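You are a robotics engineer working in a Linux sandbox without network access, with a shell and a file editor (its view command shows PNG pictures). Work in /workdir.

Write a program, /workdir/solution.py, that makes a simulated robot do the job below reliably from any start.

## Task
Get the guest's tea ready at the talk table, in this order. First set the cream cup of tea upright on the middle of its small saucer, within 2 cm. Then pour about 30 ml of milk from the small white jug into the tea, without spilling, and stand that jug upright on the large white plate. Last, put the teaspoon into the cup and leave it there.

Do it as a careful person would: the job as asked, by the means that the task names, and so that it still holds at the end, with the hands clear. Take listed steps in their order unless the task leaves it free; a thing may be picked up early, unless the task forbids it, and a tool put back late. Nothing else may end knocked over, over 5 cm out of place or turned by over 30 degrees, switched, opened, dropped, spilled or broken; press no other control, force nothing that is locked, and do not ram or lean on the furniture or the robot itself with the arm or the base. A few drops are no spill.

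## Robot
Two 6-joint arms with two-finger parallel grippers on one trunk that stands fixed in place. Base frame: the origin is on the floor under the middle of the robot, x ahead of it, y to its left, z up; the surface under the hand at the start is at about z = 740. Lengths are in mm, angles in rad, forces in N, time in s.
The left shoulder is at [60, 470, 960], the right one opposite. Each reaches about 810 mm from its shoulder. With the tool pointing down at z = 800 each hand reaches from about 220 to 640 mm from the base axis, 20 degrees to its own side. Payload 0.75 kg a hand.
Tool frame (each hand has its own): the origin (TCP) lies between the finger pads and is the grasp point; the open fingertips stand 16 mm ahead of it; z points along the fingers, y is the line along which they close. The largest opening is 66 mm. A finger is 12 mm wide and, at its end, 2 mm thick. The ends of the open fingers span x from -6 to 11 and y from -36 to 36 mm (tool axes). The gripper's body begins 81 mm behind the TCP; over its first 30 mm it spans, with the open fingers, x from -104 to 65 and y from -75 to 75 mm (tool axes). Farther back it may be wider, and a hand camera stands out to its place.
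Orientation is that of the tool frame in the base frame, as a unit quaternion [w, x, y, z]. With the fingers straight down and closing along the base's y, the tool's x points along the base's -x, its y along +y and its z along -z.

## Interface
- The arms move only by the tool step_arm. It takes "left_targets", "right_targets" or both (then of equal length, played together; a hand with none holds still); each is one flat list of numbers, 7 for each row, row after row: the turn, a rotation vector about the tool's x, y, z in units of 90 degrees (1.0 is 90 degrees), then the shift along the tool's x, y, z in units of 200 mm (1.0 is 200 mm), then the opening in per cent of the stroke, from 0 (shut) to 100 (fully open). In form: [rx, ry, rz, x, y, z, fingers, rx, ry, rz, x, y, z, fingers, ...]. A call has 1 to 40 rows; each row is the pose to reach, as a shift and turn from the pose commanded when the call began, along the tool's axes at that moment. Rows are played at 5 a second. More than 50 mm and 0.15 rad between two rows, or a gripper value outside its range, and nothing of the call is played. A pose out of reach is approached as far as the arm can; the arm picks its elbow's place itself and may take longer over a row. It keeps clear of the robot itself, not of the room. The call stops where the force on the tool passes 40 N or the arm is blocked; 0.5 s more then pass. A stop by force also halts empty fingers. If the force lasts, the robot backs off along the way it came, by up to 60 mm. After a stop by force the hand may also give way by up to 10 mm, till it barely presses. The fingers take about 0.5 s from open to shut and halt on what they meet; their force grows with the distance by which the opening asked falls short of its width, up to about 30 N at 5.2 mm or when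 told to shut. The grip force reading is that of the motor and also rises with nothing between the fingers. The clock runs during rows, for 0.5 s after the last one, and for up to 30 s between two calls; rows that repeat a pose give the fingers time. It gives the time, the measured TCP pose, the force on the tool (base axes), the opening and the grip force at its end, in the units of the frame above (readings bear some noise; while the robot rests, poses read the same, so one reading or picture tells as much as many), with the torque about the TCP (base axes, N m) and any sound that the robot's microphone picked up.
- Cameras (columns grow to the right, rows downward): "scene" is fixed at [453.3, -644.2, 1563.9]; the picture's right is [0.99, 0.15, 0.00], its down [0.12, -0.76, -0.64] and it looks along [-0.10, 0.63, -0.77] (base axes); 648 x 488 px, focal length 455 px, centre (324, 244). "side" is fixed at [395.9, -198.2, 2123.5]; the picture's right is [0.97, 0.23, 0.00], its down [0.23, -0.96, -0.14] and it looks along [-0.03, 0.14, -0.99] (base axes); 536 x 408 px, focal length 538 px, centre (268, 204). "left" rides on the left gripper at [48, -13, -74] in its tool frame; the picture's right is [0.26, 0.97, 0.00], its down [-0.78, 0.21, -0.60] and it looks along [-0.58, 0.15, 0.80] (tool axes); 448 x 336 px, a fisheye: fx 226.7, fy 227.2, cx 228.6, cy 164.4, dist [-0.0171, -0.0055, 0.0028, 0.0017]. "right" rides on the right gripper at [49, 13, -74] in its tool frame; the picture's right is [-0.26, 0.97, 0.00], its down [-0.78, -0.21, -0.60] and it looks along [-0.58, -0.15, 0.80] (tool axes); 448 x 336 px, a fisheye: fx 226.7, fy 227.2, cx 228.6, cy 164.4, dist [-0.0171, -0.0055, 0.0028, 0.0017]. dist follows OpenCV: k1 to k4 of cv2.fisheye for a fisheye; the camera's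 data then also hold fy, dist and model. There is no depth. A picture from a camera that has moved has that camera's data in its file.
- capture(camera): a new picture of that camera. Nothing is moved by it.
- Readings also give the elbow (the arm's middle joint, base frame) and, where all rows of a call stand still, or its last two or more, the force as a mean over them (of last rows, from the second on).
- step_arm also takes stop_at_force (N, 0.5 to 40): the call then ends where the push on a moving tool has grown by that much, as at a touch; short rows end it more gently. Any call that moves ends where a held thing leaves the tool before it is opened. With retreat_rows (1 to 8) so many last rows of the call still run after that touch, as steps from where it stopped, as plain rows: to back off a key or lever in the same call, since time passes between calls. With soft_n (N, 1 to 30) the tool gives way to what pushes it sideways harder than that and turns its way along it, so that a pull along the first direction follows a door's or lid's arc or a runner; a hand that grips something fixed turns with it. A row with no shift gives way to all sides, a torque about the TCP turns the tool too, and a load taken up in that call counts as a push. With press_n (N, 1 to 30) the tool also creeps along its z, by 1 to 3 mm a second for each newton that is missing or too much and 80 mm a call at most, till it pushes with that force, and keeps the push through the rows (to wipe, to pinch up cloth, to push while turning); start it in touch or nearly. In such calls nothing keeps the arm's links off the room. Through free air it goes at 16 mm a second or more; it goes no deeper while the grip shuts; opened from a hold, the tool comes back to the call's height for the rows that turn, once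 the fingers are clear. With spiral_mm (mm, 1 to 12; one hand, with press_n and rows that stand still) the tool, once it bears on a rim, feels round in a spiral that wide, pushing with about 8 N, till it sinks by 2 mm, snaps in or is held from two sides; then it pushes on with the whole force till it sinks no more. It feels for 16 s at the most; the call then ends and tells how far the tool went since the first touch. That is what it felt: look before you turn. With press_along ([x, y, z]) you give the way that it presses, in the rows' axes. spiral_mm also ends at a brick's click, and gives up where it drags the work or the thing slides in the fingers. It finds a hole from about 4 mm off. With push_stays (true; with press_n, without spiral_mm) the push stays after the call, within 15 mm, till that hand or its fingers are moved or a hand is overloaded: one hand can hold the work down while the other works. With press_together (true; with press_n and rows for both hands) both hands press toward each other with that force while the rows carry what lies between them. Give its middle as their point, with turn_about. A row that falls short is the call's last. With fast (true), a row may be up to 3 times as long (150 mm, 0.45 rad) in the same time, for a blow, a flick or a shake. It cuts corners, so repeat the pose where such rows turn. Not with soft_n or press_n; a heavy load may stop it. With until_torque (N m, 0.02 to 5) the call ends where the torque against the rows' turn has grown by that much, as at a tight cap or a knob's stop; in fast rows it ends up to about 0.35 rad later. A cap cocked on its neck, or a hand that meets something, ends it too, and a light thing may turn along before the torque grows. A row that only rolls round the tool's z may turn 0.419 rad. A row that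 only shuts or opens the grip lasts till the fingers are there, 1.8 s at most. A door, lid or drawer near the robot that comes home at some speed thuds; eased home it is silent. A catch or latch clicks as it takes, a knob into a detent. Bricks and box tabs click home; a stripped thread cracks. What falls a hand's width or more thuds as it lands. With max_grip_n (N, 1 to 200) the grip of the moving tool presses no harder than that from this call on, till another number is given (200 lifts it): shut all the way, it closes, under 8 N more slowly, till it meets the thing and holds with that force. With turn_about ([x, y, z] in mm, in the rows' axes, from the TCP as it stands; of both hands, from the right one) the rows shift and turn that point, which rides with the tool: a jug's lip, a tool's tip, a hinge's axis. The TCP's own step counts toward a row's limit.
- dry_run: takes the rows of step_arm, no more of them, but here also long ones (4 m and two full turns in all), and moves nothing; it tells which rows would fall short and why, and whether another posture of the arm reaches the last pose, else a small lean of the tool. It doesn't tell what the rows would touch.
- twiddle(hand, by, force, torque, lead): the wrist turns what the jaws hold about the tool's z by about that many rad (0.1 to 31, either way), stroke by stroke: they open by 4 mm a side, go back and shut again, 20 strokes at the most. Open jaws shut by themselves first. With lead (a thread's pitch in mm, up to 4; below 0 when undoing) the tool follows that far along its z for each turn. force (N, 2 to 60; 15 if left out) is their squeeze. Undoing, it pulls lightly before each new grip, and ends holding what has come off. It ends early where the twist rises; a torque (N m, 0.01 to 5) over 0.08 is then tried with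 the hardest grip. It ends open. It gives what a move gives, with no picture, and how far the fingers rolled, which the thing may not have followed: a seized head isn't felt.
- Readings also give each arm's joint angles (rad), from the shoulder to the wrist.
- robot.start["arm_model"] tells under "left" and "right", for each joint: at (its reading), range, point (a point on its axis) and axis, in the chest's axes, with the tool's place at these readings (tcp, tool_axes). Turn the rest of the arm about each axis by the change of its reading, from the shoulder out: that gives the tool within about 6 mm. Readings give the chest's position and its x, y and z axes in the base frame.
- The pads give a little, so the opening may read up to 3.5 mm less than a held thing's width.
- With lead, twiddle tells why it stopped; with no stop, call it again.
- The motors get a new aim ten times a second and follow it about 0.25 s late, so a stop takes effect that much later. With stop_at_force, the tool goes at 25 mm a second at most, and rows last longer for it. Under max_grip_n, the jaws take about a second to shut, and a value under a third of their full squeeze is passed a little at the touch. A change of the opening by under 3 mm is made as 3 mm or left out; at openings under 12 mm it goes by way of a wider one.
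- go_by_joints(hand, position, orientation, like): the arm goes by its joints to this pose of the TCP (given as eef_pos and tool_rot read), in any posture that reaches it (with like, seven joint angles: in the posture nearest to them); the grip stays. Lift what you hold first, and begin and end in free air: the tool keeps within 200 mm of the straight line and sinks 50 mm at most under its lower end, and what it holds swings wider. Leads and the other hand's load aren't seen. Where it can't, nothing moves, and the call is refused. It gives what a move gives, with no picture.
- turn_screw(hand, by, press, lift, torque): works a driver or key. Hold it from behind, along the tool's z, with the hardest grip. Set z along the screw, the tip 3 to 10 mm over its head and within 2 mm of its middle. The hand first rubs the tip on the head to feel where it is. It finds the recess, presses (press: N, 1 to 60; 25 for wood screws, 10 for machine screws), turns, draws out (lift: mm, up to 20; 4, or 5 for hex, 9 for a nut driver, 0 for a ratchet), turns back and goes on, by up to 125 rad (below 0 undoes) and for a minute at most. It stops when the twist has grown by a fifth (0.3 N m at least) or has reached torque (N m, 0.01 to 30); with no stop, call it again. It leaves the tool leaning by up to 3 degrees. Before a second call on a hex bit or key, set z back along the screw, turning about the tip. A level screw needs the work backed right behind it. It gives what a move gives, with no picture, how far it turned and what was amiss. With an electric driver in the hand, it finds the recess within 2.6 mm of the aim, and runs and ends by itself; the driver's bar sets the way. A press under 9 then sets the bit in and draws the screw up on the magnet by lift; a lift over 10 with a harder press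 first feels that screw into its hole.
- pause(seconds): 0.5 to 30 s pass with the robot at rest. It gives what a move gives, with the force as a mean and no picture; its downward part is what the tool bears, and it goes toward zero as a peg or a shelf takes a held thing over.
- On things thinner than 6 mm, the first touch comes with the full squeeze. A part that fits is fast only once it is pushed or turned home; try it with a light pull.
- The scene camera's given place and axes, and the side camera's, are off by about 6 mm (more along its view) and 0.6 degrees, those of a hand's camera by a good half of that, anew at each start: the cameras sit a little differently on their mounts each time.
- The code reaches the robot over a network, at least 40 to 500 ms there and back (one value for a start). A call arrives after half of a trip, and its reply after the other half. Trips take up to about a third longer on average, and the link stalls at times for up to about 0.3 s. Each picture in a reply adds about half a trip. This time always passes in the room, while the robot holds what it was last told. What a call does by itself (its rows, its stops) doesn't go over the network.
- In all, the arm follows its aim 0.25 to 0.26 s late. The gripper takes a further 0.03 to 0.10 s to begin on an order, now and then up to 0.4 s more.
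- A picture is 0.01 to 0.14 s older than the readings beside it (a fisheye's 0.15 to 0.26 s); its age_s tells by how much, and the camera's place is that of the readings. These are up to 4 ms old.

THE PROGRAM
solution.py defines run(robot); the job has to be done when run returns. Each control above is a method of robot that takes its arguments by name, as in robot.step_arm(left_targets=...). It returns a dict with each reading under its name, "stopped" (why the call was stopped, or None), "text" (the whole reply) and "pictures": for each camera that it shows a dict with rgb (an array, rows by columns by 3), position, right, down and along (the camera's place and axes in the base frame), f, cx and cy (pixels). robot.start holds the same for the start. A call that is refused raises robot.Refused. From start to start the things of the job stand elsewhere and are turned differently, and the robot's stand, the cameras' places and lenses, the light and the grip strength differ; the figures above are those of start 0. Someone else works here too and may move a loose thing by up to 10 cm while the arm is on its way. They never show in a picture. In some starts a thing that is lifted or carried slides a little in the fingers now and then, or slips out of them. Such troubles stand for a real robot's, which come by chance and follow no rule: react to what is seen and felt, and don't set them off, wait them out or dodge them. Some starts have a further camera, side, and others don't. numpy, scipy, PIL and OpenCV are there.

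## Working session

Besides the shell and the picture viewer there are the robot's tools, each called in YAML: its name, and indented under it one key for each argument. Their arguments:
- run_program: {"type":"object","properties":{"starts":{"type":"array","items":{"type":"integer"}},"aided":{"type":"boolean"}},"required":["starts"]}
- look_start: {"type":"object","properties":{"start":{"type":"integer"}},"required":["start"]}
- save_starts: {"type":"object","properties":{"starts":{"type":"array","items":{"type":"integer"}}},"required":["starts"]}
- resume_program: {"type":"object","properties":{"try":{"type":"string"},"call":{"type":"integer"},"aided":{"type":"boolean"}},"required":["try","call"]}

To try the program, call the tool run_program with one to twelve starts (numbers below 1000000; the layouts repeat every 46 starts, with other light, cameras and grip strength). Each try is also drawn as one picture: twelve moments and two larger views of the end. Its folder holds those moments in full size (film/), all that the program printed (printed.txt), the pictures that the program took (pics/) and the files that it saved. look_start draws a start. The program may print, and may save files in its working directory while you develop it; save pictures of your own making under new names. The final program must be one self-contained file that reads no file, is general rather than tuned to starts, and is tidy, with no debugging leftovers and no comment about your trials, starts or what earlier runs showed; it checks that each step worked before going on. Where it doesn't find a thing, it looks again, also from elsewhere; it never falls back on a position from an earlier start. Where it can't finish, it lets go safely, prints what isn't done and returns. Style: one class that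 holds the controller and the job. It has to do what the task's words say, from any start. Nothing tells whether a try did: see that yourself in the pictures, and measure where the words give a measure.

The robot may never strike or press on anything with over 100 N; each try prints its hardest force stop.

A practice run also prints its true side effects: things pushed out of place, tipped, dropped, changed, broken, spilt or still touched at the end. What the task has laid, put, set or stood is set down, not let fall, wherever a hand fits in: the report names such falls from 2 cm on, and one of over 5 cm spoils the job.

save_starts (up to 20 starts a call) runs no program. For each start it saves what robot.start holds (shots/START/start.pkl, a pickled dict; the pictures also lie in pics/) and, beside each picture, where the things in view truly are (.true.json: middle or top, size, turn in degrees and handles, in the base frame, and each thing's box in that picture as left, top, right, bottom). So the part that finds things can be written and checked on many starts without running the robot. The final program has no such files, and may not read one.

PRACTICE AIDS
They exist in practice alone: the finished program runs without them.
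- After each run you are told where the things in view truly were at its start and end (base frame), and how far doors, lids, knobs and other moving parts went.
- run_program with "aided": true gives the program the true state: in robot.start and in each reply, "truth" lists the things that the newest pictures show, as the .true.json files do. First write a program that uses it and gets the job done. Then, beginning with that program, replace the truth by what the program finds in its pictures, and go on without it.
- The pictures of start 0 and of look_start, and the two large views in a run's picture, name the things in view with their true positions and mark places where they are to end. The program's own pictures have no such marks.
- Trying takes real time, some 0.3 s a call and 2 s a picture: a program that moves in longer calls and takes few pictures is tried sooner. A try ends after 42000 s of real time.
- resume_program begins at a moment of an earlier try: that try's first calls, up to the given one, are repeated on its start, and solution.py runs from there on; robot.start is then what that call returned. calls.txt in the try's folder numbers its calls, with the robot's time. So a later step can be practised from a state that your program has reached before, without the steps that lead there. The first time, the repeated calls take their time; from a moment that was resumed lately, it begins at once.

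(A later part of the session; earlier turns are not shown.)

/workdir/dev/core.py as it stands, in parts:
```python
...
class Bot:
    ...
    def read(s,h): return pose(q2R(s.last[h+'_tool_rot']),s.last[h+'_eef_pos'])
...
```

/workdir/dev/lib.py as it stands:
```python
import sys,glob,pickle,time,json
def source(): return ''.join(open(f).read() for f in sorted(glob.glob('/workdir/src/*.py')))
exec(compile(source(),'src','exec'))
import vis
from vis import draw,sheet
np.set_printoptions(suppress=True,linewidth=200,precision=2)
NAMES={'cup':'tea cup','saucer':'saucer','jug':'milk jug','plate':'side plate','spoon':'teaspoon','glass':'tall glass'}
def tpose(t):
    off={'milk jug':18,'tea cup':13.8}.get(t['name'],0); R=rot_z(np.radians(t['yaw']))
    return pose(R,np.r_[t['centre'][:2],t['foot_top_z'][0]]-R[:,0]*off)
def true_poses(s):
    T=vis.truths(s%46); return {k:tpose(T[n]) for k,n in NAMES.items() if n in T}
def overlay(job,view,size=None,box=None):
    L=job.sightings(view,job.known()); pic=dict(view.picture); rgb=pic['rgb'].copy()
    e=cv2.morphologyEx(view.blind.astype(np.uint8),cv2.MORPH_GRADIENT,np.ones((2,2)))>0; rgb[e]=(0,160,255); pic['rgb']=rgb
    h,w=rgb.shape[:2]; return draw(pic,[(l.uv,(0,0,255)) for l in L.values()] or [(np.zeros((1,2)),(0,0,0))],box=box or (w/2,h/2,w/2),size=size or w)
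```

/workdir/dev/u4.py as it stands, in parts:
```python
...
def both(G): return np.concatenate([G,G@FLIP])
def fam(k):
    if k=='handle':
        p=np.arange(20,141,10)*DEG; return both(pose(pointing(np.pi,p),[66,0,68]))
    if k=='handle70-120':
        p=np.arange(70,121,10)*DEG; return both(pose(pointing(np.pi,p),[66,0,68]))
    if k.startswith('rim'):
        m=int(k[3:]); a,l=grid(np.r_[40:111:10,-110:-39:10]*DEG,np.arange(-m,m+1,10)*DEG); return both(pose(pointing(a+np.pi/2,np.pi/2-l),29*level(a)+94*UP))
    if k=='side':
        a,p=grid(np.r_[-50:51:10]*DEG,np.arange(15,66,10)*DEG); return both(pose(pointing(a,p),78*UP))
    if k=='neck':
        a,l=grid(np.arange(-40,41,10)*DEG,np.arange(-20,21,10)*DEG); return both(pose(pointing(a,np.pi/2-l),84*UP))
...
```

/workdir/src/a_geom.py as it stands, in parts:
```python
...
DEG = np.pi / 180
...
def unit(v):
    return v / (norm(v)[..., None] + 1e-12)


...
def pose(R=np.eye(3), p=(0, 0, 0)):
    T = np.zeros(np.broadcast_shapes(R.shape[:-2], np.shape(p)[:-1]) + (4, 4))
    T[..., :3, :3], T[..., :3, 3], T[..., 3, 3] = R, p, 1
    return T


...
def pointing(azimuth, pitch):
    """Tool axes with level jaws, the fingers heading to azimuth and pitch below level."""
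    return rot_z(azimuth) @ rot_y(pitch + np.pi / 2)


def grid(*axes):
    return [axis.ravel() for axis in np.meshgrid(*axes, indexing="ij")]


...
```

```bash
cd /workdir; export OMP_NUM_THREADS=1; python3 - <<'E'
s=open('dev/u4.py').read()
s=s.replace("    if k=='neck':","""    if k=='bar':
        a,p=grid(np.r_[-110:-39:10,40:111:10]*DEG,np.array([15,25,35])*DEG); return both(pose(pointing(np.pi+a,p),[69,0,62]))
    if k.startswith('top'):
        m=int(k[3:]); a,p=grid(np.r_[-120:-59:10,60:121:10]*DEG,np.arange(m,66,10)*DEG); z=pointing(np.pi+a,p)[:,:,2]; y=unit(np.cross(z,[1.,0,0]))
        return both(pose(np.stack([np.cross(y,z),y,z],-1),[48,0,87]))
    if k=='neck':""")
open('dev/u4.py','w').write(s)
E
(python3 dev/u4.py 24 bar top45 > /tmp/a.txt &  python3 dev/u4.py 24 top25 > /tmp/b.txt; wait); cat /tmp/a.txt /tmp/b.txt | sed "s/'//g"
```

```text
24 70; 32 66; 40 52; 48 38; 56 28; 64 20; 72 14; 80 10; 
bar fail [(11, pick, 605), (16, pick, 557), (17, pick, 614), (20, pick, 660), (24, pick, 783), (26, pick, 694), (29, pick, 534), (33, pick, 573)] tight [ 3  5 10 12 15 19 27]
top45 fail [(11, pick, 605), (12, pour, 746), (17, hit, 614), (19, pour, 743), (22, pour, 731), (24, pour, 783)] tight [10 13 15]
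24 70; 32 66; 40 52; 48 38; 56 28; 64 20; 72 14; 80 10; 
top25 fail [(11, pick, 605), (17, hit, 614), (24, pour, 783)] tight [10 12 13 15 19 22]
```

```bash
cd /workdir && ls -la src dev && wc -l src/*
```

```text
dev:
total 317368
drwxr-xr-x 2 agent agent      4096 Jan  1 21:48 .
drwxr-xr-x 9 agent agent      4096 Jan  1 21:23 ..
-rw-r--r-- 1 agent agent 150459766 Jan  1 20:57 bundle.pkl
-rw-r--r-- 1 agent agent      7498 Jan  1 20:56 bundle.py
-rw-r--r-- 1 agent agent 150519878 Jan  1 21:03 bundle2.pkl
-rw-r--r-- 1 agent agent      4263 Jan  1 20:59 bundle2.py
-rw-r--r-- 1 agent agent      5629 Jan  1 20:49 core.py
-rw-r--r-- 1 agent agent      1279 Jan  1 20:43 e1.py
-rw-r--r-- 1 agent agent      1926 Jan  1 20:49 e2.py
-rw-r--r-- 1 agent agent       659 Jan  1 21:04 e3.py
-rw-r--r-- 1 agent agent      3674 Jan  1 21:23 harness.py
-rw-r--r-- 1 agent agent      1057 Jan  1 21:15 lib.py
-rw-r--r-- 1 agent agent   4045552 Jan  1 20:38 m1.png
-rw-r--r-- 1 agent agent   4064632 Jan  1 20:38 m2.png
-rw-r--r-- 1 agent agent   3828922 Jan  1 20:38 m3.png
-rw-r--r-- 1 agent agent   1902565 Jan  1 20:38 m4.png
-rwxr-xr-x 1 agent agent       121 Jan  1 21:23 mk.sh
-rw-r--r-- 1 agent agent       411 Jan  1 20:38 mont.py
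-rw-r--r-- 1 agent agent      1055 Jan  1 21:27 moves.py
-rw-r--r-- 1 agent agent      2588 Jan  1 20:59 shapes_dev.py
-rw-r--r-- 1 agent agent       522 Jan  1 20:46 sheet.py
-rw-r--r-- 1 agent agent       994 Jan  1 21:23 show.py
-rw-r--r-- 1 agent agent       717 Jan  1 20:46 showlog.py
-rw-r--r-- 1 agent agent      1156 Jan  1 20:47 t1.py
-rw-r--r-- 1 agent agent       869 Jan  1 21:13 t10.py
-rw-r--r-- 1 agent agent      1487 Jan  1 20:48 t2.py
-rw-r--r-- 1 agent agent       875 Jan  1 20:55 t3.py
-rw-r--r-- 1 agent agent       363 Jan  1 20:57 t4.py
-rw-r--r-- 1 agent agent      2204 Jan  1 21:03 t5.py
-rw-r--r-- 1 agent agent       965 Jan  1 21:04 t6.py
-rw-r--r-- 1 agent agent      1623 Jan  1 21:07 t7.py
-rw-r--r-- 1 agent agent      3490 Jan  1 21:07 t8.py
-rw-r--r-- 1 agent agent       798 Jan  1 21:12 t9.py
-rw-r--r-- 1 agent agent       766 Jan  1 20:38 tab.py
-rw-r--r-- 1 agent agent       962 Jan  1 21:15 u1.py
-rw-r--r-- 1 agent agent       721 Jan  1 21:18 u2.py
-rw-r--r-- 1 agent agent       774 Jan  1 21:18 u2b.py
-rw-r--r-- 1 agent agent       887 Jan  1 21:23 u3.py
-rw-r--r-- 1 agent agent      3039 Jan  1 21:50 u4.py
-rw-r--r-- 1 agent agent   2286579 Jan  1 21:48 v.png
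-rw-r--r-- 1 agent agent   7690520 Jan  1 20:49 views0.pkl
-rw-r--r-- 1 agent agent      5022 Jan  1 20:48 vis.py
-rw-r--r-- 1 agent agent      1447 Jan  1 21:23 x1.py
-rw-r--r-- 1 agent agent      2775 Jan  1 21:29 x2.py
-rw-r--r-- 1 agent agent      1719 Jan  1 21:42 x3.py

src:
total 68
drwxr-xr-x 2 agent agent  4096 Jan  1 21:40 .
drwxr-xr-x 9 agent agent  4096 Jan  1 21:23 ..
-rw-r--r-- 1 agent agent  2886 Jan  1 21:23 a_geom.py
-rw-r--r-- 1 agent agent  8449 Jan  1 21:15 b_vision.py
-rw-r--r-- 1 agent agent  4376 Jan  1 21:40 c_shapes.py
-rw-r--r-- 1 agent agent  6197 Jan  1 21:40 d_arm.py
-rw-r--r-- 1 agent agent 13595 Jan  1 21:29 e_estimate.py
-rw-r--r-- 1 agent agent  8791 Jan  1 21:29 f_motion.py
  119 src/a_geom.py
  181 src/b_vision.py
   96 src/c_shapes.py
  133 src/d_arm.py
  255 src/e_estimate.py
  165 src/f_motion.py
  949 total
```

```bash
cd /workdir && cat src/a_geom.py src/b_vision.py src/c_shapes.py
```

```text
"""Tea service: cup on its saucer, 30 ml of milk, jug on the plate, spoon in the cup.

Outlines of the things are matched to the edges in each picture. One filter estimates from
these matches where the things are and how far the cameras and the arms are off their readings.
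Lengths are in mm and angles in rad. A pose is a 4 x 4 matrix; most helpers also take stacks.
"""
from types import SimpleNamespace as Record

import cv2
import numpy as np
from scipy.interpolate import CubicSpline, PchipInterpolator
from scipy.spatial import cKDTree
from scipy.spatial.transform import Rotation

DEG = np.pi / 180
UP = np.array([0.0, 0.0, 1.0])
TABLE = 740.0


# ---------------------------------------------------------------- poses

def norm(v):
    return np.linalg.norm(v, axis=-1)


def unit(v):
    return v / (norm(v)[..., None] + 1e-12)


def rot(v):
    return cv2.Rodrigues(np.asarray(v, float))[0]


def rot_about(axis, angle):
    i, j = (axis + 1) % 3, (axis + 2) % 3
    R = np.zeros(np.shape(angle) + (3, 3))
    R[..., axis, axis] = 1
    R[..., i, i] = R[..., j, j] = np.cos(angle)
    R[..., j, i], R[..., i, j] = np.sin(angle), -np.sin(angle)
    return R


def rot_x(angle):
    return rot_about(0, angle)


def rot_y(angle):
    return rot_about(1, angle)


def rot_z(angle):
    return rot_about(2, angle)


def rot_vector(R):
    return Rotation.from_matrix(R).as_rotvec()


def transposed(R):
    return np.swapaxes(R, -1, -2)


def pose(R=np.eye(3), p=(0, 0, 0)):
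    T = np.zeros(np.broadcast_shapes(R.shape[:-2], np.shape(p)[:-1]) + (4, 4))
    T[..., :3, :3], T[..., :3, 3], T[..., 3, 3] = R, p, 1
    return T


def inverse(T):
    R = transposed(T[..., :3, :3])
    return pose(R, -(R @ T[..., :3, 3:])[..., 0])


def apply(T, points):
    points = np.asarray(points, float)
    shift = T[..., :3, 3] if points.ndim == 1 else T[..., None, :3, 3]
    return points @ transposed(T[..., :3, :3]) + shift


def shifted(T, by):
    return pose(T[..., :3, :3], T[..., :3, 3] + by)


def nudged(T, twist):
    """T turned about its own origin and shifted, both in the axes it is given in."""
    return pose(rot(twist[:3]) @ T[:3, :3], T[:3, 3] + twist[3:])


def twist_between(A, B):
    return np.r_[rot_vector(B[:3, :3] @ A[:3, :3].T), B[:3, 3] - A[:3, 3]]


def heading(v):
    return np.arctan2(v[..., 1], v[..., 0])


def level(a):
    return np.stack([np.cos(a), np.sin(a), 0 * a], -1)


def wrap(a):
    return (a + np.pi) % (2 * np.pi) - np.pi


def tilt_of(T):
    return np.arccos(np.clip(T[..., 2, 2], -1, 1))


def pointing(azimuth, pitch):
    """Tool axes with level jaws, the fingers heading to azimuth and pitch below level."""
    return rot_z(azimuth) @ rot_y(pitch + np.pi / 2)


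def grid(*axes):
    return [axis.ravel() for axis in np.meshgrid(*axes, indexing="ij")]


def eased(count):
    return (1 - np.cos(np.linspace(0, np.pi, count + 1))) / 2

# ---------------------------------------------------------------- pictures

def stated_pose(picture):
    u, _, v = np.linalg.svd(np.c_[picture["right"], picture["down"], picture["along"]])
    return pose(u @ v, picture["position"])


def project(picture, camera, points):
    c = (points - camera[:3, 3]) @ camera[:3, :3]
    if "dist" in picture:
        r = np.hypot(c[..., 0], c[..., 1]) + 1e-9
        angle = np.minimum(np.arctan2(r, c[..., 2]), 1.5)
        scale = angle * np.polyval([*picture["dist"][::-1], 1], angle ** 2) / r
    else:
        scale = 1 / np.maximum(c[..., 2], 1.0)
    return np.stack([picture["cx"] + picture["f"] * scale * c[..., 0],
                     picture["cy"] + picture.get("fy", picture["f"]) * scale * c[..., 1]], -1)


def sample(image, uv):
    uv = uv.astype(np.float32)
    return cv2.remap(image, uv[..., 0], uv[..., 1], cv2.INTER_LINEAR,
                     borderMode=cv2.BORDER_REPLICATE)


def blur(image, sigma):
    return cv2.GaussianBlur(image, (0, 0), sigma)


def gradient(image):
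    return np.dstack([cv2.Sobel(image, cv2.CV_32F, 1, 0), cv2.Sobel(image, cv2.CV_32F, 0, 1)]) / 8


def make_view(name, picture):
    """A picture with its edge maps: 16 directions of falling brightness, 8 of any change."""
    rgb = picture["rgb"].astype(np.float32)
    grey = rgb.mean(2)
    tint = rgb[..., 2] - rgb[..., :2].mean(2)
    lit = (grey > 110) & (grey < 250)
    channels, floors = [], []
    for plane, sigma in ((grey, 0.7), (tint, 1.0)):
        fine = gradient(blur(plane, sigma))
        size = norm(fine)
        floor = max(2.2 * np.median(size[lit]), 1.5) if lit.any() else 2.0
        sharp = np.maximum(size - 0.8 * norm(gradient(blur(plane, 2.5))), 0)
        sharp *= (size / (cv2.dilate(size, np.ones((3, 3))) + 1e-3)) ** 2
        strength = sharp ** 2 / (sharp ** 2 + floor ** 2)
        falls = [-(fine @ level(k * np.pi / 8)[:2].astype(np.float32)) / (size + 1e-3)
                 for k in range(16)]
        channels.append(np.array([strength * np.maximum(f, 0) ** 6 for f in falls]))
        floors.append(floor)
    either = np.maximum(*channels)
    either = np.maximum(either[:8], either[8:])
    maps = np.concatenate([np.maximum(channels[0], 0.3 * np.concatenate([either] * 2)), either])
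    planes = np.dstack([blur(grey, 0.6) / floors[0], blur(tint, 0.9) / floors[1]])
    return Record(name=name, picture=picture, rgb=rgb, grey=grey, planes=planes, maps=maps,
                  spread={}, blind=np.zeros(grey.shape, bool))


def edge_maps(view, reach):
    """The edge maps widened by reach pixels, less the clutter around."""
    if reach not in view.spread:
        disc = cv2.getStructuringElement(cv2.MORPH_ELLIPSE, (2 * reach + 1,) * 2)
        maps = [blur(cv2.dilate(m * ~view.blind, disc), 0.6 + 0.6 * reach) for m in view.maps]
        width = 4 * reach + 13
        maps = np.array([m - 0.8 * cv2.blur(m, (width, width)) for m in maps])
        maps[:, view.blind] = 0
        maps[:, [0, -1]] = maps[:, :, [0, -1]] = 0
        view.spread[reach] = maps
    return view.spread[reach]


def edge_support(view, reach, uv, normal, polarity):
    """How well each point lies on an edge of its direction; uv may stack many guesses."""
    maps = edge_maps(view, reach)
    turn = np.round(np.arctan2(normal[..., 1], normal[..., 0]) * 8 / np.pi).astype(int)
    channel = np.where(polarity == 0, 16 + turn % 8, (turn + 8 * (polarity > 0)) % 16)
    u = np.clip(uv[..., 0] + 0.5, 0, maps.shape[2] - 1).astype(int)
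    v = np.clip(uv[..., 1] + 0.5, 0, maps.shape[1] - 1).astype(int)
    return maps[channel, v, u]


def in_sight(view, uv):
    rows, columns = view.blind.shape
    u = np.clip(uv[..., 0] + 0.5, 0, columns - 1).astype(int)
    v = np.clip(uv[..., 1] + 0.5, 0, rows - 1).astype(int)
    return (u > 2) & (u < columns - 3) & (v > 2) & (v < rows - 3) & ~view.blind[v, u]


def nearest_edges(view, uv, normal, polarity, reach):
    """Offset along each normal to the most likely edge, and how clear that edge is."""
    steps = np.arange(-reach - 1.5, reach + 1.51, 0.5)
    line = uv[:, None] + steps[:, None] * normal[:, None]
    along = (normal[:, ::-1] * [1, -1])[:, None]
    profile = sum(sample(view.planes, line + k * along) for k in (-1.5, 0, 1.5)) / 3
    slope = profile[:, 2:] - profile[:, :-2]
    size = np.hypot(slope[..., 0], 0.7 * slope[..., 1])
    before, here, after = size[:, :-2], size[:, 1:-1], size[:, 2:]
    offset = steps[2:-2] - 0.25 * (after - before) / np.minimum(after + before - 2 * here, -1e-6)
    clear = here ** 2 / (here ** 2 + 1.2) * ((here >= after) & (here > before))
    clear *= np.where(slope[:, 1:-1, 0] * polarity[:, None] < 0, 0.25, 1.0)
    best = np.argmax(clear * np.minimum(here, 8) ** 0.3 * np.exp(-1.4 * (offset / reach) ** 2), 1)
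    rows = np.arange(len(uv))
    return np.clip(offset[rows, best], -reach, reach), clear[rows, best]


# ---------------------------------------------------------------- outlines
# An outline is a table of short tube pieces: centre, tangent, radius, slope of the radius,
# the side that is seen, and whether the picture turns darker (-1) or lighter (1) beyond it.

def band(centres, radius=0.0, sides=(1, -1), polarity=(0, 0), slope=0.0):
    centres = np.asarray(centres, float)
    tangents = unit(np.gradient(centres, axis=0))
    ones = np.ones(len(centres))
    return np.vstack([np.c_[centres, tangents, radius * ones, slope * ones, side * ones, dark * ones]
                      for side, dark in zip(sides, polarity)])


def circle(radius, z, count=200):
    a = np.linspace(0, 2 * np.pi, count, endpoint=False)
    return np.c_[radius * np.cos(a), radius * np.sin(a), z + 0 * a]


def turned_wall(heights, radii, low, high):
    profile = PchipInterpolator(heights, radii)
    z = np.linspace(low, high, 240)
    return band(np.c_[0 * z, 0 * z, z], profile(z), slope=profile(z, 1))


def loop(xs, zs, count=90):
    xz = CubicSpline(range(len(xs)), np.c_[xs, zs])(np.linspace(0, len(xs) - 1, count))
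    return np.insert(xz, 1, 0, axis=1)


def silhouette(pieces, eye):
    """Where the sight lines from eye graze the pieces: points, normals, and which exist."""
    centre, tangent = pieces[:, :3], pieces[:, 3:6]
    radius, slope, side = pieces[:, 6:7], pieces[:, 7:8], pieces[:, 8:9]
    height = ((eye - centre) * tangent).sum(1, keepdims=True)
    across = eye - centre - height * tangent
    cosine = (radius + slope * height) / (norm(across)[:, None] + 1e-9)
    exists = np.abs(cosine[:, 0]) < 0.995
    cosine = np.clip(cosine, -1, 1)
    out = cosine * unit(across) + side * np.sqrt(1 - cosine ** 2) * np.cross(tangent, unit(across))
    return centre + radius * out, unit(out - slope * tangent), exists


def behind(shape, points, eye, slack):
    """Which points the shape's round body hides from eye, all in the shape's frame."""
    ray, half = unit(eye - points), shape.heights[-1] / 2
    size = np.hypot(half, max(shape.radii))
    first = np.clip(((half * UP - points) * ray).sum(1) - size, 2, norm(eye - points))
    p = points[:, None] + (first[:, None] + np.arange(0, 2 * size, 4))[..., None] * ray[:, None]
    wall = np.interp(p[..., 2], shape.heights, shape.radii, left=-99, right=-99)
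    return (np.hypot(p[..., 0], p[..., 1]) < wall + slack).any(1)


def outline(shape, place, picture, camera, spacing=3.0):
    """The shape's visible outline at place, thinned to about spacing pixels."""
    eye = apply(inverse(place), camera[:3, 3])
    points, normals, exists = silhouette(shape.pieces, eye)
    uv = project(picture, camera, apply(place, points))
    run = np.cumsum(np.minimum(norm(np.diff(uv, axis=0)), spacing)) // spacing
    index = 1 + np.flatnonzero((np.diff(run, prepend=0) > 0) & exists[1:])
    if shape.shows:
        index = index[shape.shows(shape, points[index], normals[index], shape.pieces[index], eye)]
    world = apply(place, points[index])
    normal = unit(project(picture, camera, world + 0.2 * normals[index] @ place[:3, :3].T) - uv[index])
    return Record(points=world, uv=uv[index], normal=normal, polarity=shape.pieces[index, 9])


def part_of(line, keep):
    return Record(**{key: value[keep] for key, value in vars(line).items()})



def pixel_slopes(picture, camera, line):
    """How each outline point's pixel moves with the point: n x 2 x 3."""
    return np.stack([project(picture, camera, line.points + 0.01 * axis) - line.uv
                     for axis in np.eye(3)], -1) / 0.01


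# ---------------------------------------------------------------- the things
# Each stands on z = 0 about its z axis. Handles point along x; the spoon's bowl does too.

def thing(heights, radii, pieces, shows=None, knobs=(), turns=False):
    return Record(heights=heights, radii=radii, pieces=np.vstack(pieces), shows=shows,
                  knobs=np.reshape(knobs, (-1, 4)), turns=turns)


def knobs_along(centres, radius):
    return np.c_[centres, np.full(len(centres), radius)]


def cup_shape(tea_level=None):
    def shows(shape, points, normals, pieces, eye):
        at_rim = points + (CUP_RIM[1] - points[:, 2:]) / (eye[2] - points[:, 2:]) * (eye - points)
        inside = (norm(at_rim[:, :2]) < CUP_RIM[0] - 3) & (eye[2] > CUP_RIM[1])
        foot_top = (pieces[:, 2] < 15) & (pieces[:, 9] < 0) & (normals[:, 2] > -0.1)
        return np.where(pieces[:, 9] > 0, inside, ~behind(shape, points, eye, -1) & ~foot_top)

    heights, radii = [0, 5, 13, 22, 36, 54, 71], [29, 33, 41.0, 42.3, 42.1, 42.7, 44.3]
    handle = loop([40.1, 52.7, 64, 67.3, 58.1, 40.2], [16.4, 23.6, 34.6, 53.2, 64.4, 61])[9:-9]
    pieces = [turned_wall(heights[2:], radii[2:], 15, 69), band(handle, 4.0),
              band(circle(*CUP_RIM), 1.6, polarity=(0, -1)),
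              band(circle(31.7, 13.4), 9.1, (1,), (-1,))]
    if tea_level:
        pieces.append(band(circle(TEA_RADIUS, tea_level), 0, (1,), (1,)))
    return thing(heights, radii, pieces, shows, knobs_along(handle[::8], 6), turns=True)


def jug_shape():
    def shows(shape, points, normals, pieces, eye):
        under_spout = (pieces[:, 6] > 15) & (points[:, 2] > 76) & (points[:, 0] < -18)
        return ~behind(shape, points, eye, -1) & ~under_spout

    heights = [0, 8, 20, 32, 44, 56, 68, 80, 90, 98]
    radii = [27.2, 30.5, 34.1, 37.0, 36.3, 33.6, 31.3, 29.0, 29.6, 30.5]
    around = np.linspace(-np.pi, np.pi, 200, endpoint=False)
    rim = circle(29.5 + 7.5 * np.exp(-np.abs(around / 0.35) ** 1.8), 99.8)
    handle = loop([33.2, 55.8, 70.3, 64.5, 48.5, 27.7], [33.4, 37.5, 62, 80.1, 87.5, 82.1])[6:-9]
    pieces = [turned_wall(heights, radii, 4, 95), band(rim, 1.2, polarity=(0, -1)),
              band(handle, 5.2)]
    knobs = np.vstack([knobs_along(handle[::6], 6), [-30, 0, 96, 8]])
    return thing(heights, radii, pieces, shows, knobs, turns=True)


def dish_shape(radius, height, lip):
    return thing([0, height + 2], [0.6 * radius, radius + lip],
                 [band(circle(radius, height, 320), lip, (1,), (-1,))])


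def glass_shape():
    heights, radii = [0, 150], [33, 37.5]
    return thing(heights, radii, [turned_wall(heights, radii, 5, 145),
                                  band(circle(36.3, 149), 1.0, polarity=(1, 1))])


def spoon_shape():
    a = np.linspace(-155, 155, 70) * DEG
    bowl = np.c_[47.1 + 21.3 * np.cos(a), 12.9 * np.sin(a) * (1 - 0.11 * np.cos(a)), 9.6 + 0 * a]
    x = np.linspace(-65, 17, 50)
    width, z = PchipInterpolator([-66, -50, -25, 0, 18], [
        [3.5, 2.2], [3.4, 1.6], [2.35, 6.3], [1.2, 11.0], [0.9, 13.5]])(x).T
    a = np.linspace(105, 255, 9) * DEG
    end = np.c_[4 * np.cos(a) - 64, 3.5 * np.sin(a), 2.2 + 0 * a]
    edges = bowl, np.c_[x, width, z][::-1], end, np.c_[x, -width, z]
    knobs = np.vstack([knobs_along(np.c_[x, 0 * x, z][::7], 5), [38, 0, 5, 12], [56, 0, 5, 12]])
    return thing([0, 1], [0, 0], [band(edge, 0.8, (1,), (1,)) for edge in edges],
                 knobs=knobs, turns=True)


def skin(shape):
    """Points that cover the thing's outside."""
    rings = [circle(radius, z, 14) for z, radius in zip(shape.heights, shape.radii) if radius]
    corners = np.vstack([np.eye(3), -np.eye(3)])
    return np.vstack(rings + [knob[:3] + knob[3] * corners for knob in shape.knobs])


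def gap_to(shape, place, points):
    """Distance of each point from the thing, taken as solid."""
    local = apply(inverse(place), points)
    z = local[..., 2]
    side = norm(local[..., :2]) - np.interp(z, shape.heights, shape.radii)
    end = np.maximum(z - shape.heights[-1], -z)
    gap = np.hypot(np.maximum(side, 0), np.maximum(end, 0)) + np.minimum(np.maximum(side, end), 0)
    near = gap < 90
    for *centre, radius in shape.knobs:
        gap[near] = np.minimum(gap[near], norm(local[near] - centre) - radius)
    return gap


CUP_RIM = 42.6, 72.4
TEA_RADIUS = 39.7
TEA_LEVEL = 44.0
LIP = np.array([-38.0, 0.0, 100.0])
```

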